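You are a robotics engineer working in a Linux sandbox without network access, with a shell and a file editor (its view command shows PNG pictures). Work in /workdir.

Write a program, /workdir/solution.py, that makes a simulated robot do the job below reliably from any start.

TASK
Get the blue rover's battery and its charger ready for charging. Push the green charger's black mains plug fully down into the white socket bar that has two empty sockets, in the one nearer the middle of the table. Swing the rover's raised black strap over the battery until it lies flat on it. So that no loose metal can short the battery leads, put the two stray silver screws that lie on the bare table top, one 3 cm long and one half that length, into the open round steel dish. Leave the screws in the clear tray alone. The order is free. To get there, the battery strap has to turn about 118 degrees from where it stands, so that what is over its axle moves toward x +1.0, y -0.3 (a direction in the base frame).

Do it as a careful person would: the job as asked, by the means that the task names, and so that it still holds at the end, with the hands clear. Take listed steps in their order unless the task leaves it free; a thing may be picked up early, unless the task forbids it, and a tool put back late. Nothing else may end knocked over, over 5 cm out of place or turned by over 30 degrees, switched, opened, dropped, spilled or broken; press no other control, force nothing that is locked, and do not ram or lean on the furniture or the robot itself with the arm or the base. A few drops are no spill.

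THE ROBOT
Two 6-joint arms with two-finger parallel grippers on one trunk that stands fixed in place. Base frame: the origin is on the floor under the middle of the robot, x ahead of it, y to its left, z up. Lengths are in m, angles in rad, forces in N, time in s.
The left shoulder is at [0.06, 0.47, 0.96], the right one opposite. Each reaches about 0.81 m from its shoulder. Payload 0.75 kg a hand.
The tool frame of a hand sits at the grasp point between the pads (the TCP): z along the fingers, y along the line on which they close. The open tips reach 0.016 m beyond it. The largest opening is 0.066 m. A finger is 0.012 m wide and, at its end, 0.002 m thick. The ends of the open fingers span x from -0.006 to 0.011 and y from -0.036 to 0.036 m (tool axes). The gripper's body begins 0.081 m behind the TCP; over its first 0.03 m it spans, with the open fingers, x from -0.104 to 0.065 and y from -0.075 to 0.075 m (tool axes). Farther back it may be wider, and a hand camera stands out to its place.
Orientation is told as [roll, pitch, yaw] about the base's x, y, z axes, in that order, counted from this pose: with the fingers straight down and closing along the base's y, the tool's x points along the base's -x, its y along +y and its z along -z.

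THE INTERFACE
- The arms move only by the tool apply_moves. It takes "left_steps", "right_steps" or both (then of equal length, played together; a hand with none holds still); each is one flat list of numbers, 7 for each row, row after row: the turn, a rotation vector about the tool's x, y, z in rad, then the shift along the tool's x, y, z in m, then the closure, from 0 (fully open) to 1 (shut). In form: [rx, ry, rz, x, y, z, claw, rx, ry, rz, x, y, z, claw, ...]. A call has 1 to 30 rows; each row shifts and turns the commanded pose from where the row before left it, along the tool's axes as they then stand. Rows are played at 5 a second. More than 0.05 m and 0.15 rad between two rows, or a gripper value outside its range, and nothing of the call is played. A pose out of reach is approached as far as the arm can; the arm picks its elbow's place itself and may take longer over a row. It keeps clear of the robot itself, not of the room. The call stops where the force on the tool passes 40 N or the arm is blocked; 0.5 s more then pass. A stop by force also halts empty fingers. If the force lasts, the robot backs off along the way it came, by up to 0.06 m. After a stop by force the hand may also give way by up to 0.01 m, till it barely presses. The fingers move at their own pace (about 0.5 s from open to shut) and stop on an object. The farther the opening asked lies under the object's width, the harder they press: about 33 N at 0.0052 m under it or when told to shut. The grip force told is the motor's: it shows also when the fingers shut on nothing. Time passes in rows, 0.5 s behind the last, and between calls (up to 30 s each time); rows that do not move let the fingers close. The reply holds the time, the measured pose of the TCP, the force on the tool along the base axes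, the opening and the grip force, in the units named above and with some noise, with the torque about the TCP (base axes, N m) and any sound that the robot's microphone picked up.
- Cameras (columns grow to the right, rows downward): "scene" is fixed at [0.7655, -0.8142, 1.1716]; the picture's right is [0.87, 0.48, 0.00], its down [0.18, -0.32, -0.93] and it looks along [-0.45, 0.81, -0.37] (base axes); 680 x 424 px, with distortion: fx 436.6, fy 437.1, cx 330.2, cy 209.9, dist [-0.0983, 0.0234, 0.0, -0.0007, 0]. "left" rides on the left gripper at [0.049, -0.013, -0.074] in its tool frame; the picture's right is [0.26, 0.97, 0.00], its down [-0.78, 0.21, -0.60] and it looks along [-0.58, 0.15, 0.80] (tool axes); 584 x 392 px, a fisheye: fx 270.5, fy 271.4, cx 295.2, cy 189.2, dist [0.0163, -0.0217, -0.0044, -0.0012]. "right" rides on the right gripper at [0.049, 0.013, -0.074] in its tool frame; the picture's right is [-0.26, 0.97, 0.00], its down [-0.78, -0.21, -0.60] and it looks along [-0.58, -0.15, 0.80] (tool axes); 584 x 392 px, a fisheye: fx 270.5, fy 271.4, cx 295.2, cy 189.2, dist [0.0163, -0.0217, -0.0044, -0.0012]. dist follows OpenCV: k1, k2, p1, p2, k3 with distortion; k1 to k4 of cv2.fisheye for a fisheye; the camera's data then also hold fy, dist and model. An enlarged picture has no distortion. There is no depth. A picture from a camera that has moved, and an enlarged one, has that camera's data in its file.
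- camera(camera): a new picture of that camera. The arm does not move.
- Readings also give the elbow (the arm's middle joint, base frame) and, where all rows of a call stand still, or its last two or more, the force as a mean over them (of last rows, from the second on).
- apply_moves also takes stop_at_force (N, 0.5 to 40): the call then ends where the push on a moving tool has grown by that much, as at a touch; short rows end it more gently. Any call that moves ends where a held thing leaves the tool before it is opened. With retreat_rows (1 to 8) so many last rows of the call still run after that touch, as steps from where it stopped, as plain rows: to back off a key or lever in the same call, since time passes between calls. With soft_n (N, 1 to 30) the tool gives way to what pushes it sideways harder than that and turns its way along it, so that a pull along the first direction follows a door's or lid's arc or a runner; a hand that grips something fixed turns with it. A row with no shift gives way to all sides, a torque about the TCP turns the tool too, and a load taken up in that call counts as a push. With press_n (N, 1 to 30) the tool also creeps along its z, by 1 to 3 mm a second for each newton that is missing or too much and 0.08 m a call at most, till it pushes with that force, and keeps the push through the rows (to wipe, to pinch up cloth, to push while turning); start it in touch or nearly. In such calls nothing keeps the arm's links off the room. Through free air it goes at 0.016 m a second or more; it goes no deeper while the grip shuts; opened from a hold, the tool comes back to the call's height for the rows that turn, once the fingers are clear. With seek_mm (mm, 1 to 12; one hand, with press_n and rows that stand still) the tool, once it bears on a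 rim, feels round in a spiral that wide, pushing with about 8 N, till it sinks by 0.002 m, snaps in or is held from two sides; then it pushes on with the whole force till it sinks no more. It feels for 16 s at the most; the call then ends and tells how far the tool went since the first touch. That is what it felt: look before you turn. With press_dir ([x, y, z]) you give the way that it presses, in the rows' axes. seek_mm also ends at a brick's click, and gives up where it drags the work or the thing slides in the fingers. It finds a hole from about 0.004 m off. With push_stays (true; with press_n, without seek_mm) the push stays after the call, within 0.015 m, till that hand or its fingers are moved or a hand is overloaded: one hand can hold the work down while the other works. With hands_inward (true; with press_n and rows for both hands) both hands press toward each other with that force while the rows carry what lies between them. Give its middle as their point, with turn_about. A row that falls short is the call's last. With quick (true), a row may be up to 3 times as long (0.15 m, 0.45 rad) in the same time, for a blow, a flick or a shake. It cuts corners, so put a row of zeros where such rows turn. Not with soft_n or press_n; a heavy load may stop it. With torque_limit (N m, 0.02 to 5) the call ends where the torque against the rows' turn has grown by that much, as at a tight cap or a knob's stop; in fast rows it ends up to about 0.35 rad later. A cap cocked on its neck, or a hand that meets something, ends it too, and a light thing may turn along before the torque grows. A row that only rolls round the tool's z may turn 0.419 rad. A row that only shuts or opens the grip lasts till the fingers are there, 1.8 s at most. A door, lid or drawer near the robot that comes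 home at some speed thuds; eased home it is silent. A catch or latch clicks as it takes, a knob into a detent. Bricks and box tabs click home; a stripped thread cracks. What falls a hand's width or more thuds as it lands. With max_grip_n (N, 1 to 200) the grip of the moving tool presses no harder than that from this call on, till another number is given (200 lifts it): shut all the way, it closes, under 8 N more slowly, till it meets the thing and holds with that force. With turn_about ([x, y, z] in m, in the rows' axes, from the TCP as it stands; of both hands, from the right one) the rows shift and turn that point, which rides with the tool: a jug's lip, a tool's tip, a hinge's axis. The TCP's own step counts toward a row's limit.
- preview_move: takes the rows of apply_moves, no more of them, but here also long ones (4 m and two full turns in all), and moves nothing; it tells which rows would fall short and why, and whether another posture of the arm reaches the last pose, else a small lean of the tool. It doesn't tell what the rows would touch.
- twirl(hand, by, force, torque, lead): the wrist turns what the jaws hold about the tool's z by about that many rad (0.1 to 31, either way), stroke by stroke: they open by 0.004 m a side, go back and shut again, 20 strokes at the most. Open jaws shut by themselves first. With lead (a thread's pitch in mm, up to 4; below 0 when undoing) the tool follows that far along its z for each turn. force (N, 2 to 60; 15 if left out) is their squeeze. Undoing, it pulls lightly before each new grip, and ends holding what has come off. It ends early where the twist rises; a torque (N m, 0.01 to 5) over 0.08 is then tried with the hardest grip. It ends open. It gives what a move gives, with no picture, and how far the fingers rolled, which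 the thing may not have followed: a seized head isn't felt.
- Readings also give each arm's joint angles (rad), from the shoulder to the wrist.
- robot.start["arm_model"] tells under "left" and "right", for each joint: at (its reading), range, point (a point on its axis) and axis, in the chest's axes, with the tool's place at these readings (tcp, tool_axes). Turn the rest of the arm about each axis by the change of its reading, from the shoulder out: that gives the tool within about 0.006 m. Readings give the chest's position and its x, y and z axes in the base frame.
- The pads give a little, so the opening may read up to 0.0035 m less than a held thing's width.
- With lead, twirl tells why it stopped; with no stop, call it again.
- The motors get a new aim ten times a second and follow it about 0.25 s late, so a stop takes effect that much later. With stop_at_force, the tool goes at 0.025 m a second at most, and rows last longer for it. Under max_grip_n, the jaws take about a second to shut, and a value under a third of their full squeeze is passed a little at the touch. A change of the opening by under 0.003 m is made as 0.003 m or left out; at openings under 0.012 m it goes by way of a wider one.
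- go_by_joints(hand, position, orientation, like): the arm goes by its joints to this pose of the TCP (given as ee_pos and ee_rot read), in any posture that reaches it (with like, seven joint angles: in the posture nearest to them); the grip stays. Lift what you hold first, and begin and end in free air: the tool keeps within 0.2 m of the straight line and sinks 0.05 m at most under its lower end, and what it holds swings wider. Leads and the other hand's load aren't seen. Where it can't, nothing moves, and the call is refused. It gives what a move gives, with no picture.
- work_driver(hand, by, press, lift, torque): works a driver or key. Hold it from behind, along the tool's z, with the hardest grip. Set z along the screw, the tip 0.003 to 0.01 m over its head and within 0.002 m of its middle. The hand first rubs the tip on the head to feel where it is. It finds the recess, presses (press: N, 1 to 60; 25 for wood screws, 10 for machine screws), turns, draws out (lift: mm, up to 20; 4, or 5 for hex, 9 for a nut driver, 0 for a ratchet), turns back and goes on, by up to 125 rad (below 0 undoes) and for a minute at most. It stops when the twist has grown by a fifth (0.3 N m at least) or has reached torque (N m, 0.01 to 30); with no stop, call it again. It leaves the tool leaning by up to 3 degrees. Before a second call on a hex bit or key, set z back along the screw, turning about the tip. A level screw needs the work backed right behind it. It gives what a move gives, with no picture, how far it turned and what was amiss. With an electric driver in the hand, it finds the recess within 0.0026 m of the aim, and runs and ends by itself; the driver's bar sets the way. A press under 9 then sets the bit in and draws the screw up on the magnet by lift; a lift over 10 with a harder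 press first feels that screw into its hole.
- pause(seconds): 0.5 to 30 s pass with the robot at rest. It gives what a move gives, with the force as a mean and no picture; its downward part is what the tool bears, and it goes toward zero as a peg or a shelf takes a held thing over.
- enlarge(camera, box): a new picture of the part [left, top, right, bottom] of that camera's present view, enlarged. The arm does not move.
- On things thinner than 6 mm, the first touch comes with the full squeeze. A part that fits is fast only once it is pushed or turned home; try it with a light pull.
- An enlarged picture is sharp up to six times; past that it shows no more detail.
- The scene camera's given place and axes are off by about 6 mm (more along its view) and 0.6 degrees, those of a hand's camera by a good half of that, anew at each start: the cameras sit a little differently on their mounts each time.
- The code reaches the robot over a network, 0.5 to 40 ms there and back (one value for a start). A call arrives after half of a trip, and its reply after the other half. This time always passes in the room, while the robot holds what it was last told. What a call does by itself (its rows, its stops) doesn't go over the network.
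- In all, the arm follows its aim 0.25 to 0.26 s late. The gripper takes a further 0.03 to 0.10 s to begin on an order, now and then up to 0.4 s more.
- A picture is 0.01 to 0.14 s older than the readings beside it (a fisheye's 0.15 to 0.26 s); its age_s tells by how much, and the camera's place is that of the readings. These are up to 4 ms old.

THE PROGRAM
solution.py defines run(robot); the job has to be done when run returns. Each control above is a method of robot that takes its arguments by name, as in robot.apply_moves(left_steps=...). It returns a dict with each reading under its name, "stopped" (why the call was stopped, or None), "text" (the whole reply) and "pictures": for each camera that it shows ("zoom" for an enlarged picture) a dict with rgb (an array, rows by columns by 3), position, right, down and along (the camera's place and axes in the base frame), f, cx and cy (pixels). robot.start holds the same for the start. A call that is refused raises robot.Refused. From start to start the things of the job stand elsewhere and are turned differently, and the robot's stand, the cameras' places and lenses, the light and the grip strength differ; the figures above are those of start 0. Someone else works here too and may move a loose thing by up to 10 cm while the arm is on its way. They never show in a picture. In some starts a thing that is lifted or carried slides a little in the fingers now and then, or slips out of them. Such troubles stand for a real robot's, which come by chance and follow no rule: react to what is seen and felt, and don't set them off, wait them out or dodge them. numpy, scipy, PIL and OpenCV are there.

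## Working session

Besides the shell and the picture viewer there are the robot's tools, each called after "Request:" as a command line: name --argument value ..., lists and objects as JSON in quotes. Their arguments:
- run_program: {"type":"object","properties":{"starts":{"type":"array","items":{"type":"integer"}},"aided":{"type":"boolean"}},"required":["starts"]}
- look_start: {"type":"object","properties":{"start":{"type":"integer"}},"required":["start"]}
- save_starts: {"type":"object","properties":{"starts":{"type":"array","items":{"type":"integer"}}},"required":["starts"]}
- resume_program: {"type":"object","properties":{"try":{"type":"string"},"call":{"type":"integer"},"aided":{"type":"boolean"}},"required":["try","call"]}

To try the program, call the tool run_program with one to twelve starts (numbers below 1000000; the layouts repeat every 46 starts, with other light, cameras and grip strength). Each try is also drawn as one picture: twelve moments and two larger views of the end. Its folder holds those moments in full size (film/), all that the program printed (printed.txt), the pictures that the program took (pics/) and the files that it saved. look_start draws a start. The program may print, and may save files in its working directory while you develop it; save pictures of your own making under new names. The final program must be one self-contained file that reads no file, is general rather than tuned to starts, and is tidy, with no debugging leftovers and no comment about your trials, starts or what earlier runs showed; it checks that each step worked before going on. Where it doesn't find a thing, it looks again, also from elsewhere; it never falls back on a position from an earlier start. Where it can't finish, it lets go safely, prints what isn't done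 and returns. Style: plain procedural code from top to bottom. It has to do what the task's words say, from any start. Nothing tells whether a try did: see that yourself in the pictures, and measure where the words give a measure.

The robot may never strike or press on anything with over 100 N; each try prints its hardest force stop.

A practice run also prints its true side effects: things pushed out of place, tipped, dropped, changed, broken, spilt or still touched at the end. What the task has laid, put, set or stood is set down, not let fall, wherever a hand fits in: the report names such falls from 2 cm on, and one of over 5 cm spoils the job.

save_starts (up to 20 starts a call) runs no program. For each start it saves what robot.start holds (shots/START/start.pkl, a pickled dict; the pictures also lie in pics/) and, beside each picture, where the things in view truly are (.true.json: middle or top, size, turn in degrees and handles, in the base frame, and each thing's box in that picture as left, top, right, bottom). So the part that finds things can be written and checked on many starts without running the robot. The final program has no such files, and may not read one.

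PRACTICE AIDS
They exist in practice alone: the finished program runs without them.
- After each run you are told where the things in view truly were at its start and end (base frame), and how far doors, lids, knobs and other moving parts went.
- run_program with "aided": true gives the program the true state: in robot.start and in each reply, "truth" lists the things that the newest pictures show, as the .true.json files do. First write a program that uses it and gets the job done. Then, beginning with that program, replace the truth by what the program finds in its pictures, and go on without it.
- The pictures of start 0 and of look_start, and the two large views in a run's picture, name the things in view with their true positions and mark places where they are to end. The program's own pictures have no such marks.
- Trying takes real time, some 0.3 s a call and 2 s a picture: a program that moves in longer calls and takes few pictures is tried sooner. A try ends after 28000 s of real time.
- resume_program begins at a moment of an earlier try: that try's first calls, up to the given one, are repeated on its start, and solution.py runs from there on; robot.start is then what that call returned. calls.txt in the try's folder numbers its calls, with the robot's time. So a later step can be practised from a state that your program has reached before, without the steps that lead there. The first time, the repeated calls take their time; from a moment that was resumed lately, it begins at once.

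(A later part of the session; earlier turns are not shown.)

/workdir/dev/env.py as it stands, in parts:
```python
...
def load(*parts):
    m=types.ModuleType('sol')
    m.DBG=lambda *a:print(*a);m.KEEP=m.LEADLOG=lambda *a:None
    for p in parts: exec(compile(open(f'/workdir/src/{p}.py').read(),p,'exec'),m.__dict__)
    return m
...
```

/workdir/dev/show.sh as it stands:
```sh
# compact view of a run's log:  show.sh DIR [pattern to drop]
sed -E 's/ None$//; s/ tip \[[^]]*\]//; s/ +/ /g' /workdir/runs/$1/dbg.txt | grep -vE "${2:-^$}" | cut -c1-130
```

```bash
cd /workdir; sh dev/show.sh 015_start28 'screw|dish|filled|touch|soft|shut|lifted' | sed -n 4,140p | cut -c1-105; cat > dev/tr.py <<'E'
import sys,pickle
d,name,a,b=sys.argv[1],sys.argv[2],int(sys.argv[3]),int(sys.argv[4])
start,log,*_=pickle.load(open(f'/workdir/runs/{d}/calls.pkl','rb'))
last=None
for i,(n,k,r) in enumerate(log):
    for t in r.get('truth',[]) or []:
        if t['name'].endswith(name) and a<=i<=b:
            v=(t['centre'],t.get('yaw'),t.get('tilt'))
            if v!=last: print(i,*v,end=' | ')
            last=v
print()
E
python3 dev/tr.py 015_start28 plug 90 900
```

```text
86 sockets 7 7 7
95 level right -0.0009
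104 plug [ 0.4717 -0.1303 0.7702] [-179.1 0.8 23.4] 0.9833
104 plug [ 0.4717 -0.1303 0.7702] [-179.1 0.9 22.8] 0.9667
104 plug grasp [ 0.78 1.03 0.85 -0.23 1.46 -0.76] [ 0.56 0.24 2.23 -0.09 0.59 0.61]
110 refit [ 0.7 -0.3 -0.5] [ 0.1 -0. 0.2] 1.0
114 stop stopped in row 9 (right hand): the held thing left the tool; the commanded pose is now the measu
114 TROUBLE the plug slipped from the fingers
144 plug [ 0.4646 -0.1281 0.7709] [-176.6 1.3 17.1] 0.9167
144 plug grasp [ 0.8 1. 0.91 -0.24 1.42 -0.77] [0.53 0.28 2.16 0. 0.7 0.51]
152 refit [ 0.9 -0.4 -1.4] [ 0.5 -0. 0.2] 1.0
165 refit [-0.2 -1. -1.1] [ 2.8 -0. 0.2] 0.65
171 above err [-0.5 0.2 0.1] F [0.5, -2.6, 6.5] w 0.0352
172 in 12.5 err [ 1.4 -0.4 3.5] F [0.6, -0.3, 16.6] w 0.0352
173 push 5.3 err [ 1.2 -0.7 9.3] F [-2.6, -5.7, 32.2] w 0.0352
174 stop stopped in row 4 (right hand): the force on the tool passed its limit at 40 N (the readings are 
174 push 3.6 err [0. 0. 0.] F [1.2, 2.9, 5.4] w 0.0352 stopped in row 4 (right hand): the force on the to
180 refit [-0.2 -0.9 -0.7] [2.3 0. 0.2] 0.6
186 above err [-0.8 0.7 -0. ] F [8.7, 6.1, -6.1] w 0.0352
187 in 12.4 err [ 1.1 -0.5 3.4] F [0.9, -0.9, 15.8] w 0.0352
188 push 5.6 err [ 1.2 -0.6 9.6] F [-6.8, -4.1, 32.4] w 0.0352
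189 stop stopped in row 4 (right hand): the force on the tool passed its limit at 40 N (the readings are 
189 push 5.0 err [0. 0. 0.] F [1.1, 3.1, 3.8] w 0.0352 stopped in row 4 (right hand): the force on the to
195 refit [-0.2 -1. -0.7] [ 1.5 -0. 0.1] 0.65
201 above err [1.9 2.8 1.5] F [-9.3, -3.7, 0.9] w 0.0352
202 in 12.5 err [ 0.9 -0.1 3.5] F [0.3, -2.0, 12.9] w 0.0352
203 push 5.4 err [ 1. -0.4 9.4] F [-5.4, -6.4, 31.5] w 0.0352
204 stop stopped in row 4 (right hand): the force on the tool passed its limit at 40 N (the readings are 
204 push 4.6 err [0. 0. 0.] F [1.2, 1.6, 6.4] w 0.0352 stopped in row 4 (right hand): the force on the to
209 TROUBLE the plug did not go fully home
230 plug [ 0.5083 -0.1627 0.7709] [157.5 -44. 9.3] 0.9333
230 plug [ 0.5083 -0.1626 0.7709] [158. -44.1 8.5] 0.8833
230 plug grasp [ 0.38 1.13 0.77 0.61 1.54 -0.86] [ 0.68 0.18 2.43 -0.85 0.32 1.45]
236 refit [-0.2 -0.5 -0.6] [0.2 0.2 0.1] 1.0
246 refit [0. 0.4 0.2] [ 1. -0.7 -0.3] 0.8
252 above err [-0.4 0.6 0.1] F [-5.6, -5.8, 2.8] w 0.0366
253 in 17.6 err [3.1 4.6 8.6] F [-5.8, -0.4, 18.7] w 0.0352
256 refit [-0.2 0.3 2.3] [ 0. -0.2 0.2] 0.75
259 above err [-0. 0.1 -0.3] F [-1.8, -3.5, 4.6] w 0.0352
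260 in 19.6 err [ 6.1 3.5 10.6] F [-4.7, 0.7, 22.4] w 0.0352
263 refit [ 0. -0.2 -0.3] [-3.8 0.2 0.2] 0.75
269 above err [ 0. -0.5 -0.3] F [-4.2, -2.8, 2.8] w 0.0352
270 in 12.9 err [0.8 0.5 3.9] F [-1.1, 1.9, 12.1] w 0.0352
271 push 4.5 err [2.1 0.3 8.5] F [-14.7, -5.3, 25.9] w 0.0352
272 stop stopped in row 6 (right hand): the force on the tool passed its limit at 40 N (the readings are 
272 push 4.3 err [0. 0. 0.] F [-0.4, 2.2, 1.2] w 0.0352 stopped in row 6 (right hand): the force on the t
278 refit [-0.2 0.8 2.9] [-0.5 -0.1 0.1] 0.75
284 above err [0.6 1.2 2.1] F [-2.0, -0.2, 4.8] w 0.0352
285 in 19.6 err [ 5.9 2.9 10.6] F [-4.3, -1.6, 20.4] w 0.0352
288 refit [0. 0. 0.1] [-0. -0. 0.1] 0.75
294 above err [0.7 1.1 1.7] F [-2.9, -0.2, 3.8] w 0.0352
295 in 19.8 err [ 5.9 2.6 10.8] F [-4.6, -1.1, 19.5] w 0.0352
298 refit [0. 0.1 0. ] [ 0.3 -0. 0. ] 0.75
304 above err [1.4 0.9 3. ] F [-0.5, 1.2, 6.5] w 0.0352
305 in 19.6 err [ 5.9 2.4 10.6] F [-6.2, 0.2, 20.9] w 0.0352
308 refit [-0. -0.1 -0. ] [ 0.4 -0.1 0. ] 0.75
314 above err [0.2 0.3 1.2] F [-2.3, 0.6, 3.2] w 0.0352
315 in 19.6 err [ 5.9 2.5 10.6] F [-6.5, -0.9, 21.4] w 0.0352
318 refit [-0. 0. -0.] [ 0.2 -0. 0.1] 0.8
324 above err [1.6 0.4 1.8] F [1.7, 1.8, 5.1] w 0.0352
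325 in 19.7 err [ 6.7 1.4 10.7] F [-3.4, 1.6, 18.5] w 0.0352
328 refit [0.1 0.1 0.1] [ 0.4 -0. -0. ] 0.75
334 above err [1.6 0.2 2. ] F [1.5, 2.6, 3.9] w 0.0352
335 in 19.7 err [ 6.3 1.4 10.7] F [-2.5, 1.2, 18.7] w 0.0352
338 refit [0. 0. 0.] [ 0.2 -0.1 -0. ] 0.8
344 above err [ 1.3 -0.2 1.9] F [0.1, 2.4, 5.3] w 0.0352
345 in 13.9 err [2.8 0.1 4.9] F [-2.6, 1.6, 9.8] w 0.0352
346 push 5.4 err [3. 0.3 9.4] F [-12.9, -3.9, 24.4] w 0.0352
347 stop stopped in row 9 (right hand): the force on the tool passed its limit at 40 N (the readings are 
347 push 4.8 err [0. 0. 0.] F [-3.9, 3.2, 9.3] w 0.0352 stopped in row 9 (right hand): the force on the t
353 refit [-0.3 1. 3.8] [ 3.2 -0.1 0. ] 0.8
359 above err [1.1 1.1 2.4] F [-0.6, 2.5, 3.2] w 0.0352
360 in 19.1 err [ 6.3 3.5 10.1] F [-3.7, -1.4, 16.2] w 0.0352
363 refit [0.1 0.3 0.3] [ 0.8 -0. 0. ] 0.8
369 above err [1. 0.8 1. ] F [-3.0, 1.6, 3.2] w 0.0352
370 in 19.6 err [ 6.3 2.4 10.6] F [-6.5, -2.7, 17.8] w 0.0352
373 refit [-0. 0.1 0.1] [0.3 0. 0.1] 0.8
379 above err [0.8 0.4 1. ] F [-2.4, 0.0, 2.2] w 0.0352
380 in 19.5 err [ 6.9 2.4 10.5] F [-4.4, 0.2, 17.2] w 0.0352
383 refit [0. 0. 0.1] [ 0.1 -0. -0. ] 0.8
389 above err [ 1.4 -0.2 2.6] F [-0.1, 1.0, 5.2] w 0.0352
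390 in 19.4 err [ 6.4 1.6 10.4] F [-7.1, -2.6, 18.8] w 0.0352
393 refit [ 0. -0. -0.] [-0.1 -0. 0.1] 0.8
399 above err [1. 0.2 2. ] F [-1.0, -0.5, 3.5] w 0.0352
400 in 19.5 err [ 5.8 2.2 10.5] F [-5.4, -3.0, 20.2] w 0.0352
403 refit [0. 0. 0.1] [ 0.2 -0. 0. ] 0.85
409 above err [1.1 1. 2.6] F [0.7, 2.0, 4.2] w 0.0352
410 in 19.6 err [ 5.5 2.5 10.6] F [-3.4, -1.3, 15.9] w 0.0352
413 refit [-0.1 -0.2 -0.1] [-0.4 0. -0. ] 0.85
419 above err [1.5 0.5 2.8] F [1.3, 3.0, 2.9] w 0.0352
420 in 17.8 err [3.7 0.7 8.8] F [-10.5, -3.5, 19.4] w 0.0352
423 refit [0.1 0.1 0.4] [ 2.7 -0. 0. ] 0.85
429 above err [ 1. -0.1 3.1] F [-3.6, -5.3, 3.8] w 0.0352
430 in 19.7 err [ 5.1 1.3 10.7] F [-6.0, -4.0, 16.8] w 0.0352
434 TROUBLE the pins did not find the holes
464 plug [ 0.509 -0.2155 0.7732] [150.3 -29.3 -8.7] 0.9667
464 plug [ 0.509 -0.2155 0.7732] [150.4 -28.8 -9. ] 0.9667
464 plug grasp [ 0.33 0.96 1.05 0.49 1.38 -0.84] [0.53 0.28 2.16 0. 0.7 0.51]
472 refit [ 0. 0.3 -0.3] [ 0. 0.1 -0.3] 1.0
482 refit [-0.1 5.2 -9.3] [ 1.1 0.2 -0. ] 0.8
484 above err [ 0.4 0.3 -0.1] F [0.7, 0.6, 6.4] w 0.0355
485 in 19.0 err [ 5.9 0. 10. ] F [-2.8, -3.6, 23.8] w 0.0355
488 refit [-0.2 0.7 0.7] [4.9 0.3 0.1] 0.75
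494 above err [-0.2 0.3 0.1] F [9.6, 7.4, -8.3] w 0.0352
495 in 11.9 err [-0.8 1.3 2.9] F [-0.5, 1.2, 14.3] w 0.0352
496 push 5.6 err [1.3 0.6 9.6] F [-7.2, -3.7, 31.5] w 0.0352
497 stop stopped in row 4 (right hand): the force on the tool passed its limit at 40 N (the readings are 
497 push 5.4 err [0. 0. 0.] F [1.5, 2.1, 4.7] w 0.0352 stopped in row 4 (right hand): the force on the to
503 refit [-0.2 5.8 -8.2] [1.5 0.1 0.1] 0.8
509 above err [-0.1 1.1 1.1] F [-2.7, -2.8, 4.6] w 0.0352
510 in 13.7 err [1.3 0.2 4.7] F [-1.1, -2.8, 13.3] w 0.0352
511 push 7.4 err [ 1.7 -0. 11.4] F [-6.6, -4.1, 34.6] w 0.0352
512 stop stopped in row 4 (right hand): the force on the tool passed its limit at 40 N (the readings are 
512 push 6.9 err [0. 0. 0.] F [-0.8, 1.9, 4.6] w 0.0352 stopped in row 4 (right hand): the force on the t
518 refit [-0.2 5.9 -7.5] [1.9 0.1 0.1] 0.8
524 above err [1.7 1.6 1.5] F [0.0, -0.6, 5.4] w 0.0352
525 in 18.1 err [4.1 1.4 9.1] F [-0.5, -1.8, 22.5] w 0.0352
528 refit [-0. 0.3 0.4] [4.9 0.1 0.1] 0.8
534 above err [1.5 0.4 1.1] F [-2.1, -1.2, 3.4] w 0.0352
535 in 17.8 err [4.1 0.8 8.8] F [-2.3, -4.0, 23.3] w 0.0352
538 refit [0. 0.6 0.9] [4.2 0.1 0.1] 0.75
544 above err [0.9 0.8 1.4] F [-0.1, 0.0, 5.2] w 0.0352
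545 in 13.2 err [1.3 0.1 4.2] F [-1.0, -0.7, 14.5] w 0.0352
546 push 5.1 err [ 2.6 -0.2 9.1] F [-6.5, -6.5, 28.2] w 0.0352
547 stop stopped in row 4 (right hand): the force on the tool passed its limit at 40 N (the readings are 
547 push 4.9 err [0. 0. 0.] F [1.0, 1.6, 6.7] w 0.0352 stopped in row 4 (right hand): the force on the to
552 TROUBLE the plug did not go fully home
582 plug [ 0.5044 -0.2675 0.7638] [-7.4 -0.1 45.4] 0.9833
582 plug [ 0.5044 -0.2675 0.7639] [172.8 -0.2 -45.3] 0.95
582 plug grasp [ 0.32 0.66 1.61 0.38 0.78 -1.38] [0.41 0.55 1.78 0.19 1.28 0.29]
589 refit [ 0.9 -0. 0.1] [-0. 0.2 0.2] 0.95
597 refit [-0.2 0.3 0. ] [-0.5 -0. 0.2] 0.6
603 above err [-0.4 0. -0.3] F [-0.5, -0.1, 4.6] w 0.0352
604 in 12.6 err [ 0.5 -0.1 3.6] F [3.4, 1.6, 10.7] w 0.0352
605 push 5.2 err [ 0.5 -0.4 9.2] F [1.1, -1.2, 24.0] w 0.0352
606 push 4.4 err [ 0.4 -0.4 13.4] F [-2.2, -2.8, 30.6] w 0.0352
607 push 3.9 err [ 0.5 -0.5 16.9] F [-3.6, -4.6, 36.7] w 0.0352
90 [0.481, -0.145, 0.76] 180.0 23 | 92 [0.5, -0.021, 0.747] -90.0 94 | 92 [0.456, 0.023, 0.743] 21.0 89 | 93 [0.481, -0.145, 0.76] 180.0 23 | 93 [0.5, -0.021, 0.747] -90.0 94 | 93 [0.456, 0.023, 0.743] 21.0 89 | 94 [0.481, -0.145, 0.76] 180.0 23 | 94 [0.5, -0.021, 0.747] -90.0 94 | 94 [0.456, 0.023, 0.743] 21.0 89 | 95 [0.481, -0.145, 0.76] 180.0 23 | 95 [0.5, -0.021, 0.747] -90.0 94 | 95 [0.456, 0.023, 0.743] 21.0 89 | 96 [0.481, -0.145, 0.76] 180.0 23 | 96 [0.5, -0.021, 0.747] -90.0 94 | 96 [0.456, 0.023, 0.743] 21.0 89 | 97 [0.481, -0.145, 0.76] 180.0 23 | 97 [0.5, -0.021, 0.747] -90.0 94 | 97 [0.456, 0.023, 0.743] 21.0 89 | 98 [0.481, -0.145, 0.76] 180.0 23 | 98 [0.5, -0.021, 0.747] -90.0 94 | 99 [0.481, -0.145, 0.76] 180.0 23 | 99 [0.5, -0.021, 0.747] -90.0 94 | 100 [0.481, -0.145, 0.76] 180.0 23 | 100 [0.5, -0.021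, 0.747] -90.0 94 | 101 [0.481, -0.145, 0.76] 180.0 23 | 101 [0.5, -0.021, 0.747] -90.0 94 | 101 [0.456, 0.023, 0.743] 21.0 89 | 102 [0.481, -0.145, 0.76] 180.0 23 | 102 [0.5, -0.021, 0.747] -90.0 94 | 102 [0.456, 0.023, 0.743] 21.0 89 | 103 [0.481, -0.145, 0.76] 180.0 23 | 103 [0.5, -0.021, 0.747] -90.0 94 | 103 [0.456, 0.023, 0.743] 21.0 89 | 104 [0.481, -0.145, 0.76] 180.0 23 | 104 [0.5, -0.021, 0.747] -90.0 94 | 104 [0.456, 0.023, 0.743] 21.0 89 | 105 [0.481, -0.145, 0.76] 180.0 23 | 105 [0.5, -0.021, 0.747] -90.0 94 | 105 [0.456, 0.023, 0.743] 21.0 89 | 106 [0.481, -0.145, 0.76] 180.0 23 | 106 [0.5, -0.021, 0.747] -90.0 94 | 106 [0.456, 0.023, 0.743] 21.0 89 | 107 [0.481, -0.145, 0.76] 180.0 23 | 107 [0.5, -0.021, 0.747] -90.0 94 | 107 [0.456, 0.023, 0.743] 21.0 89 | 108 [0.481, -0.145, 0.76] 180.0 23 | 108 [0.5, -0.021, 0.747] -90.0 94 | 108 [0.456, 0.023, 0.743] 21.0 89 | 109 [0.481, -0.145, 0.76] 180.0 23 | 109 [0.5, -0.021, 0.747] -90.0 94 | 109 [0.456, 0.023, 0.743] 21.0 89 | 110 [0.481, -0.145, 0.76] 180.0 23 | 110 [0.5, -0.021, 0.747] -90.0 94 | 110 [0.456, 0.023, 0.743] 21.0 89 | 111 [0.481, -0.145, 0.76] 180.0 23 | 111 [0.5, -0.021, 0.747] -90.0 94 | 111 [0.456, 0.023, 0.743] 21.0 89 | 112 [0.481, -0.145, 0.76] 180.0 23 | 112 [0.5, -0.021, 0.747] -90.0 94 | 112 [0.456, 0.023, 0.743] 21.0 89 | 113 [0.474, -0.143, 0.76] -178.0 23 | 113 [0.5, -0.021, 0.747] -90.0 94 | 113 [0.456, 0.023, 0.743] 21.0 89 | 114 [0.474, -0.143, 0.76] -178.0 23 | 114 [0.5, -0.021, 0.747] -90.0 94 | 114 [0.456, 0.023, 0.743] 21.0 89 | 115 [0.474, -0.143, 0.76] -178.0 23 | 115 [0.5, -0.021, 0.747] -90.0 94 | 115 [0.456, 0.023, 0.743] 21.0 89 | 116 [0.474, -0.143, 0.76] -178.0 23 | 116 [0.5, -0.021, 0.747] -90.0 94 | 116 [0.456, 0.023, 0.743] 21.0 89 | 117 [0.474, -0.143, 0.76] -178.0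 23 | 117 [0.5, -0.021, 0.747] -90.0 94 | 117 [0.456, 0.023, 0.743] 21.0 89 | 118 [0.474, -0.143, 0.76] -178.0 23 | 118 [0.5, -0.021, 0.747] -90.0 94 | 118 [0.456, 0.023, 0.743] 21.0 89 | 119 [0.474, -0.143, 0.76] -178.0 23 | 119 [0.5, -0.021, 0.747] -90.0 94 | 119 [0.456, 0.023, 0.743] 21.0 89 | 120 [0.474, -0.143, 0.76] -178.0 23 | 120 [0.5, -0.021, 0.747] -90.0 94 | 121 [0.474, -0.143, 0.76] -178.0 23 | 121 [0.5, -0.021, 0.747] -90.0 94 | 122 [0.474, -0.143, 0.76] -178.0 23 | 122 [0.5, -0.021, 0.747] -90.0 94 | 123 [0.474, -0.143, 0.76] -178.0 23 | 123 [0.5, -0.021, 0.747] -90.0 94 | 123 [0.456, 0.023, 0.743] 21.0 89 | 124 [0.474, -0.143, 0.76] -178.0 23 | 124 [0.5, -0.021, 0.747] -90.0 94 | 124 [0.456, 0.023, 0.743] 21.0 89 | 125 [0.474, -0.143, 0.76] -178.0 23 | 125 [0.5, -0.021, 0.747] -90.0 94 | 125 [0.456, 0.023, 0.743] 21.0 89 | 126 [0.474, -0.143, 0.76] -178.0 23 | 126 [0.5, -0.021, 0.747] -90.0 94 | 126 [0.456, 0.023, 0.743] 21.0 89 | 127 [0.474, -0.143, 0.76] -178.0 23 | 127 [0.5, -0.021, 0.747] -90.0 94 | 127 [0.456, 0.023, 0.743] 21.0 89 | 128 [0.474, -0.143, 0.76] -178.0 23 | 128 [0.5, -0.021, 0.747] -90.0 94 | 128 [0.456, 0.023, 0.743] 21.0 89 | 129 [0.474, -0.143, 0.76] -178.0 23 | 129 [0.5, -0.021, 0.747] -90.0 94 | 130 [0.474, -0.143, 0.76] -178.0 23 | 130 [0.5, -0.021, 0.747] -90.0 94 | 131 [0.474, -0.143, 0.76] -178.0 23 | 131 [0.5, -0.021, 0.747] -90.0 94 | 132 [0.474, -0.143, 0.76] -178.0 23 | 132 [0.456, 0.023, 0.743] 21.0 89 | 132 [0.5, -0.021, 0.747] -90.0 94 | 133 [0.474, -0.143, 0.76] -178.0 23 | 133 [0.456, 0.023, 0.743] 21.0 89 | 133 [0.5, -0.021, 0.747] -90.0 94 | 134 [0.474, -0.143, 0.76] -178.0 23 | 134 [0.456, 0.023, 0.743] 21.0 89 | 134 [0.5, -0.021, 0.747] -90.0 94 | 135 [0.474, -0.143, 0.76] -178.0 23 | 135 [0.5, -0.021, 0.747] -90.0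 94 | 135 [0.456, 0.023, 0.743] 21.0 89 | 136 [0.474, -0.143, 0.76] -178.0 23 | 136 [0.5, -0.021, 0.747] -90.0 94 | 136 [0.456, 0.023, 0.743] 21.0 89 | 137 [0.474, -0.143, 0.76] -178.0 23 | 137 [0.5, -0.021, 0.747] -90.0 94 | 137 [0.456, 0.023, 0.743] 21.0 89 | 138 [0.474, -0.143, 0.76] -178.0 23 | 138 [0.5, -0.021, 0.747] -90.0 94 | 139 [0.474, -0.143, 0.76] -178.0 23 | 139 [0.5, -0.021, 0.747] -90.0 94 | 140 [0.474, -0.143, 0.76] -178.0 23 | 140 [0.5, -0.021, 0.747] -90.0 94 | 141 [0.474, -0.143, 0.76] -178.0 23 | 141 [0.5, -0.021, 0.747] -90.0 94 | 141 [0.456, 0.023, 0.743] 21.0 89 | 142 [0.474, -0.143, 0.76] -178.0 23 | 142 [0.5, -0.021, 0.747] -90.0 94 | 142 [0.456, 0.023, 0.743] 21.0 89 | 143 [0.474, -0.143, 0.76] -178.0 23 | 143 [0.5, -0.021, 0.747] -90.0 94 | 143 [0.456, 0.023, 0.743] 21.0 89 | 144 [0.474, -0.143, 0.76] -178.0 23 | 144 [0.5, -0.021, 0.747] -90.0 94 | 144 [0.456, 0.023, 0.743] 21.0 89 | 145 [0.474, -0.143, 0.76] -178.0 23 | 145 [0.5, -0.021, 0.747] -90.0 94 | 145 [0.456, 0.023, 0.743] 21.0 89 | 146 [0.474, -0.143, 0.76] -178.0 23 | 146 [0.5, -0.021, 0.747] -90.0 94 | 146 [0.456, 0.023, 0.743] 21.0 89 | 147 [0.474, -0.143, 0.76] -178.0 23 | 147 [0.5, -0.021, 0.747] -90.0 94 | 147 [0.456, 0.023, 0.743] 21.0 89 | 148 [0.474, -0.143, 0.76] -178.0 23 | 148 [0.5, -0.021, 0.747] -90.0 94 | 148 [0.456, 0.023, 0.743] 21.0 89 | 149 [0.474, -0.143, 0.76] -178.0 23 | 149 [0.5, -0.021, 0.747] -90.0 94 | 149 [0.456, 0.023, 0.743] 21.0 89 | 150 [0.474, -0.143, 0.76] -178.0 23 | 150 [0.5, -0.021, 0.747] -90.0 94 | 150 [0.456, 0.023, 0.743] 21.0 89 | 151 [0.474, -0.143, 0.76] -178.0 23 | 151 [0.5, -0.021, 0.747] -90.0 94 | 151 [0.456, 0.023, 0.743] 21.0 89 | 152 [0.474, -0.143, 0.76] -178.0 23 | 152 [0.5, -0.021, 0.747] -90.0 94 | 152 [0.456, 0.023, 0.743] 21.0 89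 | 153 [0.474, -0.143, 0.76] -178.0 23 | 153 [0.5, -0.021, 0.747] -90.0 94 | 153 [0.456, 0.023, 0.743] 21.0 89 | 154 [0.474, -0.143, 0.76] -178.0 23 | 154 [0.5, -0.021, 0.747] -90.0 94 | 154 [0.456, 0.023, 0.743] 21.0 89 | 155 [0.474, -0.143, 0.76] -178.0 23 | 155 [0.5, -0.021, 0.747] -90.0 94 | 155 [0.456, 0.023, 0.743] 21.0 89 | 156 [0.474, -0.143, 0.76] < truncated 8203 characters > 2 | 400 [0.353, -0.31, 0.818] 90.0 0 | 403 [0.356, -0.311, 0.807] 90.0 1 | 404 [0.355, -0.31, 0.806] 90.0 1 | 408 [0.354, -0.311, 0.805] 90.0 1 | 409 [0.359, -0.309, 0.8] 90.0 2 | 410 [0.353, -0.31, 0.819] 91.0 0 | 411 [0.353, -0.31, 0.82] 90.0 0 | 413 [0.352, -0.31, 0.806] 90.0 0 | 414 [0.353, -0.31, 0.806] 90.0 1 | 415 [0.352, -0.31, 0.806] 90.0 1 | 418 [0.352, -0.31, 0.806] 90.0 0 | 419 [0.353, -0.31, 0.799] 90.0 1 | 420 [0.352, -0.311, 0.819] 90.0 2 | 423 [0.359, -0.309, 0.808] 90.0 1 | 424 [0.359, -0.309, 0.807] 90.0 1 | 425 [0.357, -0.311, 0.806] 89.0 1 | 426 [0.356, -0.31, 0.805] 90.0 0 | 427 [0.357, -0.31, 0.805] 90.0 0 | 428 [0.357, -0.31, 0.806] 90.0 1 | 429 [0.362, -0.309, 0.801] 90.0 2 | 430 [0.346, -0.311, 0.833] 90.0 1 | 431 [0.341, -0.311, 0.836] 90.0 1 | 432 [0.524, -0.194, 0.829] 158.0 39 | 432 [0.5, -0.021, 0.747] -90.0 94 | 433 [0.511, -0.177, 0.765] 159.0 38 | 433 [0.5, -0.021, 0.747] -90.0 94 | 434 [0.514, -0.179, 0.763] 170.0 25 | 434 [0.5, -0.021, 0.747] -90.0 94 | 435 [0.513, -0.224, 0.764] 149.0 30 | 435 [0.5, -0.021, 0.747] -90.0 94 | 436 [0.513, -0.224, 0.764] 149.0 30 | 436 [0.5, -0.021, 0.747] -90.0 94 | 437 [0.513, -0.224, 0.764] 149.0 30 | 437 [0.5, -0.021, 0.747] -90.0 94 | 438 [0.513, -0.224, 0.764] 149.0 30 | 438 [0.5, -0.021, 0.747] -90.0 94 | 439 [0.513, -0.224, 0.764] 149.0 30 | 439 [0.5, -0.021, 0.747] -90.0 94 | 440 [0.513, -0.224, 0.764] 149.0 30 | 443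 [0.5, -0.021, 0.747] -90.0 94 | 443 [0.456, 0.023, 0.743] 21.0 89 | 444 [0.513, -0.224, 0.764] 149.0 30 | 444 [0.5, -0.021, 0.747] -90.0 94 | 444 [0.456, 0.023, 0.743] 21.0 89 | 445 [0.513, -0.224, 0.764] 149.0 30 | 445 [0.5, -0.021, 0.747] -90.0 94 | 445 [0.456, 0.023, 0.743] 21.0 89 | 446 [0.513, -0.224, 0.764] 149.0 30 | 446 [0.5, -0.021, 0.747] -90.0 94 | 446 [0.456, 0.023, 0.743] 21.0 89 | 447 [0.513, -0.224, 0.764] 149.0 30 | 447 [0.5, -0.021, 0.747] -90.0 94 | 447 [0.456, 0.023, 0.743] 21.0 89 | 448 [0.513, -0.224, 0.764] 149.0 30 | 448 [0.5, -0.021, 0.747] -90.0 94 | 448 [0.456, 0.023, 0.743] 21.0 89 | 449 [0.513, -0.224, 0.764] 149.0 30 | 449 [0.5, -0.021, 0.747] -90.0 94 | 450 [0.513, -0.224, 0.764] 149.0 30 | 450 [0.5, -0.021, 0.747] -90.0 94 | 451 [0.513, -0.224, 0.764] 149.0 30 | 451 [0.5, -0.021, 0.747] -90.0 94 | 452 [0.513, -0.224, 0.764] 149.0 30 | 452 [0.5, -0.021, 0.747] -90.0 94 | 452 [0.456, 0.023, 0.743] 21.0 89 | 453 [0.513, -0.224, 0.764] 149.0 30 | 453 [0.5, -0.021, 0.747] -90.0 94 | 453 [0.456, 0.023, 0.743] 21.0 89 | 454 [0.513, -0.224, 0.764] 149.0 30 | 454 [0.5, -0.021, 0.747] -90.0 94 | 454 [0.456, 0.023, 0.743] 21.0 89 | 455 [0.513, -0.224, 0.764] 149.0 30 | 455 [0.5, -0.021, 0.747] -90.0 94 | 456 [0.513, -0.224, 0.764] 149.0 30 | 456 [0.5, -0.021, 0.747] -90.0 94 | 457 [0.513, -0.224, 0.764] 149.0 30 | 457 [0.5, -0.021, 0.747] -90.0 94 | 458 [0.513, -0.224, 0.764] 149.0 30 | 461 [0.5, -0.021, 0.747] -90.0 94 | 461 [0.456, 0.023, 0.743] 21.0 89 | 462 [0.513, -0.224, 0.764] 149.0 30 | 462 [0.5, -0.021, 0.747] -90.0 94 | 462 [0.456, 0.023, 0.743] 21.0 89 | 463 [0.513, -0.224, 0.764] 149.0 30 | 463 [0.5, -0.021, 0.747] -90.0 94 | 463 [0.456, 0.023, 0.743] 21.0 89 | 464 [0.513, -0.224, 0.764] 149.0 30 | 473 [0.513, -0.224, 0.763] 149.0 31 | 473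 [0.5, -0.021, 0.747] -90.0 94 | 474 [0.514, -0.226, 0.763] 150.0 36 | 474 [0.5, -0.021, 0.747] -90.0 94 | 475 [0.514, -0.227, 0.763] 150.0 39 | 475 [0.5, -0.021, 0.747] -90.0 94 | 476 [0.511, -0.227, 0.763] 149.0 36 | 476 [0.5, -0.021, 0.747] -90.0 94 | 477 [0.51, -0.228, 0.807] 146.0 21 | 478 [0.447, -0.271, 0.808] 88.0 9 | 479 [0.35, -0.31, 0.81] 89.0 6 | 482 [0.353, -0.311, 0.804] 89.0 6 | 483 [0.353, -0.311, 0.803] 89.0 6 | 484 [0.357, -0.311, 0.801] 90.0 6 | 485 [0.352, -0.311, 0.818] 90.0 8 | 486 [0.352, -0.311, 0.819] 90.0 8 | 488 [0.353, -0.311, 0.805] 89.0 5 | 489 [0.352, -0.31, 0.803] 90.0 5 | 490 [0.351, -0.312, 0.802] 90.0 5 | 491 [0.353, -0.31, 0.804] 90.0 5 | 492 [0.354, -0.31, 0.803] 89.0 4 | 493 [0.353, -0.31, 0.803] 90.0 4 | 494 [0.352, -0.309, 0.793] 90.0 3 | 495 [0.353, -0.309, 0.788] 90.0 3 | 496 [0.353, -0.31, 0.788] 90.0 3 | 497 [0.353, -0.31, 0.788] 90.0 2 | 498 [0.355, -0.309, 0.809] 90.0 1 | 499 [0.447, -0.27, 0.81] 90.0 4 | 500 [0.349, -0.309, 0.811] 90.0 5 | 501 [0.348, -0.309, 0.811] 90.0 5 | 503 [0.352, -0.308, 0.805] 90.0 3 | 504 [0.352, -0.309, 0.805] 90.0 3 | 509 [0.353, -0.31, 0.795] 90.0 3 | 510 [0.353, -0.31, 0.789] 90.0 3 | 511 [0.353, -0.31, 0.789] 90.0 4 | 512 [0.353, -0.31, 0.789] 90.0 3 | 513 [0.354, -0.309, 0.81] 90.0 2 | 514 [0.446, -0.27, 0.811] 90.0 4 | 515 [0.349, -0.309, 0.811] 90.0 4 | 516 [0.348, -0.309, 0.811] 90.0 4 | 518 [0.355, -0.308, 0.806] 90.0 2 | 520 [0.354, -0.308, 0.805] 90.0 2 | 524 [0.355, -0.308, 0.8] 91.0 4 | 525 [0.353, -0.309, 0.819] 90.0 5 | 528 [0.355, -0.308, 0.806] 90.0 0 | 529 [0.355, -0.309, 0.805] 90.0 0 | 530 [0.354, -0.309, 0.805] 90.0 0 | 534 [0.355, -0.309, 0.8] 90.0 3 | 535 [0.353, -0.309, 0.818] 90.0 4 | 536 [0.353, -0.308, 0.819] 90.0 4 | 538 [0.353, -0.309, 0.805] 90.0 0 | 540 [0.352, -0.309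, 0.805] 90.0 0 | 544 [0.352, -0.31, 0.794] 90.0 0 | 545 [0.352, -0.31, 0.787] 90.0 1 | 546 [0.353, -0.31, 0.787] 90.0 2 | 547 [0.353, -0.31, 0.787] 90.0 1 | 548 [0.349, -0.309, 0.822] 90.0 1 | 549 [0.345, -0.311, 0.823] 90.0 2 | 550 [0.515, -0.243, 0.818] 149.0 29 | 551 [0.508, -0.232, 0.763] 149.0 29 | 551 [0.5, -0.021, 0.747] -90.0 94 | 552 [0.51, -0.253, 0.76] 175.0 38 | 552 [0.5, -0.021, 0.747] -90.0 94 | 553 [0.512, -0.272, 0.756] 172.0 45 | 555 [0.5, -0.021, 0.747] -90.0 94 | 556 [0.512, -0.272, 0.756] 172.0 45 | 556 [0.5, -0.021, 0.747] -90.0 94 | 557 [0.512, -0.272, 0.756] 172.0 45 | 557 [0.5, -0.021, 0.747] -90.0 94 | 558 [0.512, -0.272, 0.756] 172.0 45 | 561 [0.5, -0.021, 0.747] -90.0 94 | 561 [0.456, 0.023, 0.743] 21.0 89 | 562 [0.512, -0.272, 0.756] 172.0 45 | 562 [0.5, -0.021, 0.747] -90.0 94 | 562 [0.456, 0.023, 0.743] 21.0 89 | 563 [0.512, -0.272, 0.756] 172.0 45 | 563 [0.5, -0.021, 0.747] -90.0 94 | 563 [0.456, 0.023, 0.743] 21.0 89 | 564 [0.512, -0.272, 0.756] 172.0 45 | 564 [0.5, -0.021, 0.747] -90.0 94 | 565 [0.512, -0.272, 0.756] 172.0 45 | 565 [0.5, -0.021, 0.747] -90.0 94 | 566 [0.512, -0.272, 0.756] 172.0 45 | 566 [0.5, -0.021, 0.747] -90.0 94 | 567 [0.512, -0.272, 0.756] 172.0 45 | 570 [0.5, -0.021, 0.747] -90.0 94 | 570 [0.456, 0.023, 0.743] 21.0 89 | 571 [0.512, -0.272, 0.756] 172.0 45 | 571 [0.5, -0.021, 0.747] -90.0 94 | 571 [0.456, 0.023, 0.743] 21.0 89 | 572 [0.512, -0.272, 0.756] 172.0 45 | 572 [0.5, -0.021, 0.747] -90.0 94 | 572 [0.456, 0.023, 0.743] 21.0 89 | 573 [0.512, -0.272, 0.756] 172.0 45 | 579 [0.5, -0.021, 0.747] -90.0 94 | 580 [0.512, -0.272, 0.756] 172.0 45 | 580 [0.5, -0.021, 0.747] -90.0 94 | 581 [0.512, -0.272, 0.756] 172.0 45 | 581 [0.5, -0.021, 0.747] -90.0 94 | 582 [0.512, -0.272, 0.756] 172.0 45 | 591 [0.512, -0.272, 0.756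] 171.0 45 | 592 [0.51, -0.271, 0.814] 172.0 45 | 593 [0.454, -0.271, 0.817] 91.0 1 | 594 [0.354, -0.308, 0.816] 91.0 0 | 595 [0.353, -0.307, 0.816] 91.0 0 | 597 [0.355, -0.309, 0.804] 90.0 1 | 598 [0.352, -0.31, 0.803] 90.0 2 | 599 [0.351, -0.31, 0.803] 91.0 2 | 600 [0.353, -0.309, 0.805] 91.0 1 | 602 [0.352, -0.309, 0.803] 91.0 2 | 603 [0.353, -0.31, 0.795] 90.0 1 | 604 [0.353, -0.31, 0.787] 90.0 1 | 605 [0.352, -0.31, 0.786] 90.0 1 | 609 [0.356, -0.307, 0.821] 90.0 1 | 610 [0.453, -0.27, 0.821] 90.0 2 | 611 [0.355, -0.308, 0.82] 90.0 2 | 614 [0.357, -0.308, 0.808] 90.0 2 | 615 [0.356, -0.308, 0.807] 90.0 2 | 616 [0.356, -0.309, 0.807] 90.0 2 | 618 [0.355, -0.309, 0.807] 90.0 2 | 620 [0.356, -0.308, 0.8] 90.0 2 | 621 [0.356, -0.307, 0.821] 90.0 2 | 624 [0.356, -0.307, 0.807] 90.0 1 | 625 [0.356, -0.308, 0.808] 90.0 0 | 626 [0.355, -0.309, 0.806] 90.0 0 | 630 [0.356, -0.308, 0.8] 90.0 0 | 631 [0.356, -0.307, 0.821] 90.0 0 | 634 [0.355, -0.307, 0.808] 90.0 1 | 635 [0.355, -0.308, 0.807] 90.0 1 | 636 [0.354, -0.308, 0.807] 90.0 1 | 638 [0.352, -0.309, 0.806] 90.0 1 | 640 [0.353, -0.31, 0.796] 90.0 1 | 641 [0.353, -0.31, 0.788] 90.0 1 | 642 [0.353, -0.31, 0.787] 90.0 1 | 643 [0.353, -0.31, 0.786] 90.0 1 | 645 [0.352, -0.31, 0.786] 90.0 1 | 646 [0.354, -0.308, 0.821] 90.0 1 | 647 [0.453, -0.27, 0.821] 91.0 2 | 648 [0.356, -0.308, 0.817] 90.0 7 | 651 [0.357, -0.307, 0.809] 90.0 6 | 652 [0.355, -0.309, 0.808] 90.0 5 | 653 [0.356, -0.309, 0.807] 90.0 5 | 654 [0.355, -0.309, 0.807] 90.0 5 | 657 [0.356, -0.308, 0.8] 90.0 6 | 658 [0.356, -0.307, 0.82] 90.0 6 | 659 [0.356, -0.307, 0.821] 90.0 6 | 661 [0.357, -0.308, 0.808] 90.0 3 | 662 [0.356, -0.308, 0.807] 90.0 3 | 667 [0.356, -0.309, 0.801] 90.0 3 | 668 [0.357, -0.308, 0.821] 90.0 3 | 671 [0.356, -0.307, 0.809] 90.0 1 | 672 [0.356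, -0.307, 0.807] 90.0 1 | 673 [0.354, -0.308, 0.807] 90.0 1 | 677 [0.353, -0.309, 0.799] 90.0 0 | 678 [0.355, -0.308, 0.82] 90.0 0 | 679 [0.355, -0.308, 0.821] 90.0 1 | 681 [0.357, -0.308, 0.808] 90.0 1 | 682 [0.356, -0.308, 0.806] 90.0 1 | 683 [0.355, -0.309, 0.807] 90.0 2 | 685 [0.356, -0.309, 0.806] 90.0 1 | 687 [0.356, -0.309, 0.8] 90.0 1 | 688 [0.355, -0.308, 0.82] 90.0 1 | 689 [0.355, -0.307, 0.821] 90.0 1 | 691 [0.356, -0.307, 0.808] 90.0 1 | 692 [0.354, -0.307, 0.807] 90.0 2 | 693 [0.354, -0.307, 0.807] 91.0 2 | 694 [0.354, -0.308, 0.806] 91.0 2 | 695 [0.354, -0.307, 0.806] 90.0 2 | 697 [0.354, -0.307, 0.8] 90.0 2 | 698 [0.355, -0.308, 0.82] 91.0 2 | 699 [0.356, -0.308, 0.821] 91.0 2 | 701 [0.355, -0.309, 0.808] 91.0 2 | 704 [0.355, -0.309, 0.807] 91.0 2 | 706 [0.354, -0.309, 0.807] 91.0 2 | 707 [0.354, -0.31, 0.799] 90.0 2 | 708 [0.356, -0.308, 0.82] 91.0 2 | 709 [0.356, -0.307, 0.82] 91.0 2 | 711 [0.353, -0.308, 0.808] 91.0 2 | 712 [0.352, -0.308, 0.807] 91.0 2 | 716 [0.352, -0.309, 0.806] 91.0 2 | 717 [0.353, -0.31, 0.796] 91.0 2 | 718 [0.353, -0.31, 0.788] 90.0 2 | 720 [0.353, -0.31, 0.787] 90.0 2 | 721 [0.353, -0.31, 0.787] 90.0 1 | 722 [0.365, -0.307, 0.829] 90.0 1 | 723 [0.365, -0.307, 0.833] 90.0 2 | 724 [0.507, -0.278, 0.826] 171.0 52 | 725 [0.516, -0.271, 0.757] 171.0 53 | 726 [0.519, -0.273, 0.757] 157.0 43 | 727 [0.517, -0.286, 0.756] 156.0 45 | 735 [0.5, -0.021, 0.747] -90.0 94 | 736 [0.517, -0.286, 0.756] 156.0 45 | 736 [0.5, -0.021, 0.747] -90.0 94 | 737 [0.517, -0.286, 0.756] 156.0 45 | 737 [0.5, -0.021, 0.747] -90.0 94 | 738 [0.517, -0.286, 0.756] 156.0 45 | 744 [0.5, -0.021, 0.747] -90.0 94 | 744 [0.456, 0.023, 0.743] 21.0 89 | 745 [0.517, -0.286, 0.756] 156.0 45 | 745 [0.5, -0.021, 0.747] -90.0 94 | 745 [0.456, 0.023, 0.743] 21.0 89 | 746 [0.517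, -0.286, 0.756] 156.0 45 | 746 [0.5, -0.021, 0.747] -90.0 94 | 746 [0.456, 0.023, 0.743] 21.0 89 | 747 [0.517, -0.286, 0.756] 156.0 45 | 753 [0.5, -0.021, 0.747] -90.0 94 | 753 [0.456, 0.023, 0.743] 21.0 89 | 754 [0.517, -0.286, 0.756] 156.0 45 | 754 [0.5, -0.021, 0.747] -90.0 94 | 754 [0.456, 0.023, 0.743] 21.0 89 | 755 [0.517, -0.286, 0.756] 156.0 45 | 755 [0.5, -0.021, 0.747] -90.0 94 | 755 [0.456, 0.023, 0.743] 21.0 89 | 756 [0.517, -0.286, 0.756] 156.0 45 | 762 [0.5, -0.021, 0.747] -90.0 94 | 763 [0.517, -0.286, 0.756] 156.0 45 | 763 [0.5, -0.021, 0.747] -90.0 94 | 764 [0.517, -0.286, 0.756] 156.0 45 | 764 [0.5, -0.021, 0.747] -90.0 94 | 765 [0.517, -0.286, 0.756] 156.0 45 | 777 [0.513, -0.286, 0.814] 156.0 44 | 778 [0.457, -0.273, 0.817] 90.0 1 | 779 [0.356, -0.308, 0.818] 90.0 1 | 780 [0.355, -0.308, 0.818] 90.0 1 | 782 [0.352, -0.308, 0.804] 91.0 1 | 783 [0.354, -0.308, 0.804] 90.0 1 | 784 [0.353, -0.309, 0.804] 90.0 1 | 785 [0.353, -0.31, 0.795] 90.0 1 | 786 [0.352, -0.31, 0.787] 90.0 1 | 787 [0.352, -0.31, 0.786] 90.0 1 | 788 [0.352, -0.31, 0.782] 90.0 1 | 793 [0.5, -0.021, 0.747] -90.0 94 | 793 [0.456, 0.023, 0.743] 21.0 89 | 794 [0.352, -0.31, 0.782] 90.0 1 | 794 [0.5, -0.021, 0.747] -90.0 94 | 794 [0.456, 0.023, 0.743] 21.0 89 | 795 [0.352, -0.31, 0.782] 90.0 1 | 795 [0.5, -0.021, 0.747] -90.0 94 | 795 [0.456, 0.023, 0.743] 21.0 89 | 796 [0.352, -0.31, 0.782] 90.0 1 | 796 [0.5, -0.021, 0.747] -90.0 94 | 796 [0.456, 0.023, 0.743] 21.0 89 | 797 [0.352, -0.31, 0.782] 90.0 1 | 797 [0.5, -0.021, 0.747] -90.0 94 | 797 [0.456, 0.023, 0.743] 21.0 89 | 798 [0.352, -0.31, 0.782] 90.0 1 | 798 [0.5, -0.021, 0.747] -90.0 94 | 798 [0.456, 0.023, 0.743] 21.0 89 | 799 [0.352, -0.31, 0.782] 90.0 1 | 814 [0.5, -0.021, 0.747] -90.0 94 | 814 [0.456, 0.023, 0.743] 21.0 89 | 815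 [0.352, -0.31, 0.782] 90.0 1 | 815 [0.5, -0.021, 0.747] -90.0 94 | 815 [0.456, 0.023, 0.743] 21.0 89 | 816 [0.352, -0.31, 0.782] 90.0 1 | 816 [0.5, -0.021, 0.747] -90.0 94 | 816 [0.456, 0.023, 0.743] 21.0 89 | 817 [0.352, -0.31, 0.782] 90.0 1 | 820 [0.5, -0.021, 0.747] -90.0 94 | 820 [0.456, 0.023, 0.743] 21.0 89 | 821 [0.352, -0.31, 0.782] 90.0 1 | 821 [0.5, -0.021, 0.747] -90.0 94 | 821 [0.456, 0.023, 0.743] 21.0 89 | 822 [0.352, -0.31, 0.782] 90.0 1 | 822 [0.5, -0.021, 0.747] -90.0 94 | 822 [0.456, 0.023, 0.743] 21.0 89 | 823 [0.352, -0.31, 0.782] 90.0 1 | 823 [0.5, -0.021, 0.747] -90.0 94 | 823 [0.456, 0.023, 0.743] 21.0 89 | 824 [0.352, -0.31, 0.782] 90.0 1 | 824 [0.5, -0.021, 0.747] -90.0 94 | 824 [0.456, 0.023, 0.743] 21.0 89 | 825 [0.352, -0.31, 0.782] 90.0 1 | 825 [0.5, -0.021, 0.747] -90.0 94 | 825 [0.456, 0.023, 0.743] 21.0 89 | 826 [0.352, -0.31, 0.782] 90.0 1 | 867 [0.5, -0.021, 0.747] -90.0 94 | 868 [0.352, -0.31, 0.782] 90.0 1 | 868 [0.5, -0.021, 0.747] -90.0 94 | 869 [0.352, -0.31, 0.782] 90.0 1 | 869 [0.5, -0.021, 0.747] -90.0 94 | 870 [0.352, -0.31, 0.782] 90.0 1 | 873 [0.5, -0.021, 0.747] -90.0 94 | 873 [0.456, 0.023, 0.743] 21.0 89 | 874 [0.352, -0.31, 0.782] 90.0 1 | 874 [0.5, -0.021, 0.747] -90.0 94 | 874 [0.456, 0.023, 0.743] 21.0 89 | 875 [0.352, -0.31, 0.782] 90.0 1 | 875 [0.5, -0.021, 0.747] -90.0 94 | 875 [0.456, 0.023, 0.743] 21.0 89 | 876 [0.352, -0.31, 0.782] 90.0 1 | 876 [0.5, -0.021, 0.747] -90.0 94 | 877 [0.352, -0.31, 0.782] 90.0 1 | 877 [0.5, -0.021, 0.747] -90.0 94 | 878 [0.352, -0.31, 0.782] 90.0 1 | 878 [0.5, -0.021, 0.747] -90.0 94 | 879 [0.352, -0.31, 0.782] 90.0 1 | 879 [0.5, -0.021, 0.747] -90.0 94 | 880 [0.352, -0.31, 0.782] 90.0 1 | 880 [0.5, -0.021, 0.747] -90.0 94 | 881 [0.352, -0.31, 0.782] 90.0 1 | 881 [0.5, -0.021, 0.747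] -90.0 94 | 882 [0.352, -0.31, 0.782] 90.0 1 | 882 [0.5, -0.021, 0.747] -90.0 94 | 883 [0.352, -0.31, 0.782] 90.0 1 | 883 [0.5, -0.021, 0.747] -90.0 94 | 884 [0.352, -0.31, 0.782] 90.0 1 | 884 [0.5, -0.021, 0.747] -90.0 94 | 885 [0.352, -0.31, 0.782] 90.0 1 | 885 [0.5, -0.021, 0.747] -90.0 94 | 886 [0.352, -0.31, 0.782] 90.0 1 | 886 [0.5, -0.021, 0.747] -90.0 94 | 887 [0.352, -0.31, 0.782] 90.0 1 | 887 [0.5, -0.021, 0.747] -90.0 94 | 888 [0.352, -0.31, 0.782] 90.0 1 | 888 [0.5, -0.021, 0.747] -90.0 94 | 889 [0.352, -0.31, 0.782] 90.0 1 | 889 [0.5, -0.021, 0.747] -90.0 94 | 890 [0.352, -0.31, 0.782] 90.0 1 | 890 [0.5, -0.021, 0.747] -90.0 94 | 891 [0.352, -0.31, 0.782] 90.0 1 | 891 [0.5, -0.021, 0.747] -90.0 94 | 892 [0.352, -0.31, 0.782] 90.0 1 | 892 [0.5, -0.021, 0.747] -90.0 94 | 893 [0.352, -0.31, 0.782] 90.0 1 | 893 [0.5, -0.021, 0.747] -90.0 94 | 894 [0.352, -0.31, 0.782] 90.0 1 | 894 [0.5, -0.021, 0.747] -90.0 94 | 895 [0.352, -0.31, 0.782] 90.0 1 | 
```

```bash
cd /workdir && cat > dev/tr.py <<'E'
import sys,pickle
d,name,a,b=sys.argv[1],sys.argv[2],int(sys.argv[3]),int(sys.argv[4])
start,log,*_=pickle.load(open(f'/workdir/runs/{d}/calls.pkl','rb'))
last=None;n=0
for i,(_,k,r) in enumerate(log):
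    for t in r.get('truth',[]) or []:
        if t['name']==name and a<=i<=b:
            v=(t['centre'],t.get('yaw'),t.get('tilt'))
            if v!=last and n<25: print(i,*v,end=' | ');n+=1
            last=v
print()
E
for d in 014_start1 014_start12 014_start24 014_start8 015_start24 015_start18 015_start5 015_start7 015_start10; do echo -n "$d "; grep -E " push " runs/$d/dbg.txt | sed -E 's/^[0-9]+ push //; s/ tip \[[^]]*\]//; s/ +/ /g; s/ w 0.*//; s/err \[ ?[-0-9.]+ [-0-9.]+ /e[/' | cut -c1-60| tr '\n' '|'; echo; done; grep -E "^78[4-9] " runs/015_start28/dbg.txt | sed -E 's/ tip \[[^]]*\]//; s/ +/ /g' | cut -c1-100; ls runs/015_start28/pics | grep png | sed -n 38,52p | tr '\n' ' '; ls runs/015_start28/film
```

```text
014_start1 2.6 e[6.6] F [-2.0, -3.5, 22.0]|1.3 e[10.3] F [-6.2, -5.8, 28.2]|-2.9 snap e[10.1] F [-6.2, -6.1, 29.8]|
014_start12 4.8 e[8.8] F [-5.3, -0.6, 24.3]|3.8 e[12.8] F [-8.9, -3.0, 34.1]|0.0 snap e[13. ] F [-10.4, -3.7, 34.1]|
014_start24 3.9 e[7.9] F [-6.7, -3.5, 26.0]|-0.5 snap e[8.5] F [-6.5, -3.3, 34.0]|
014_start8 4.1 e[8.1] F [-1.1, -1.7, 24.0]|3.4 e[12.4] F [-6.6, -6.6, 30.8]|-0.9 snap e[12.1] F [-5.6, -4.8, 32.4]|
015_start24 3.4 e[7.4] F [-5.5, -2.4, 25.0]|-1.1 snap e[7.9] F [-5.8, -3.2, 27.0]|
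015_start18 2.2 e[6.2] F [-3.1, -3.2, 21.6]|0.1 e[9.1] F [-7.1, -6.0, 31.2]|-3.8 snap e[9.2] F [-6.3, -5.1, 28.4]|
015_start5 3.5 e[7.5] F [-4.4, -3.6, 23.9]|-1.1 snap e[7.9] F [-3.9, -2.7, 27.5]|
015_start7 3.1 e[7.1] F [-4.1, -3.4, 25.9]|-1.7 snap e[7.3] F [-2.8, -3.3, 27.6]|
015_start10 2.5 e[6.5] F [-2.1, -2.6, 21.0]|-3.1 snap e[5.9] F [0.5, 0.2, 22.6]|
785 above err [ 0.4 -0.1 0.2] F [15.2, 7.7, -7.6] w 0.0352 None
786 in 12.9 err [ 0.2 -0.1 3.9] F [2.3, 2.4, 9.4] w 0.0352 None
787 push 4.9 err [ 0.4 -0.3 8.9] F [1.4, -0.6, 20.3] w 0.0352 None
788 push 4.3 err [ 0.5 -0.3 13.3] F [-2.0, -2.4, 28.8] w 0.0352 None
789 push -0.4 snap err [ 0.3 -0.5 12.6] F [-3.6, -3.1, 28.9] w 0.0352 None
157_zoom.png 160_zoom.png 163_zoom.png 167_zoom.png 170_zoom.png 179_zoom.png 193_zoom.png 210_zoom.png 226_zoom.png 248_right.png 251_right.png 254_right.png 258_zoom.png 261_zoom.png 264_zoom.png 00_0s.png
01_38s.png
02_109s.png
03_164s.png
04_236s.png
05_324s.png
06_500s.png
07_687s.png
08_849s.png
09_991s.png
10_1221s.png
11_1416s.png
```

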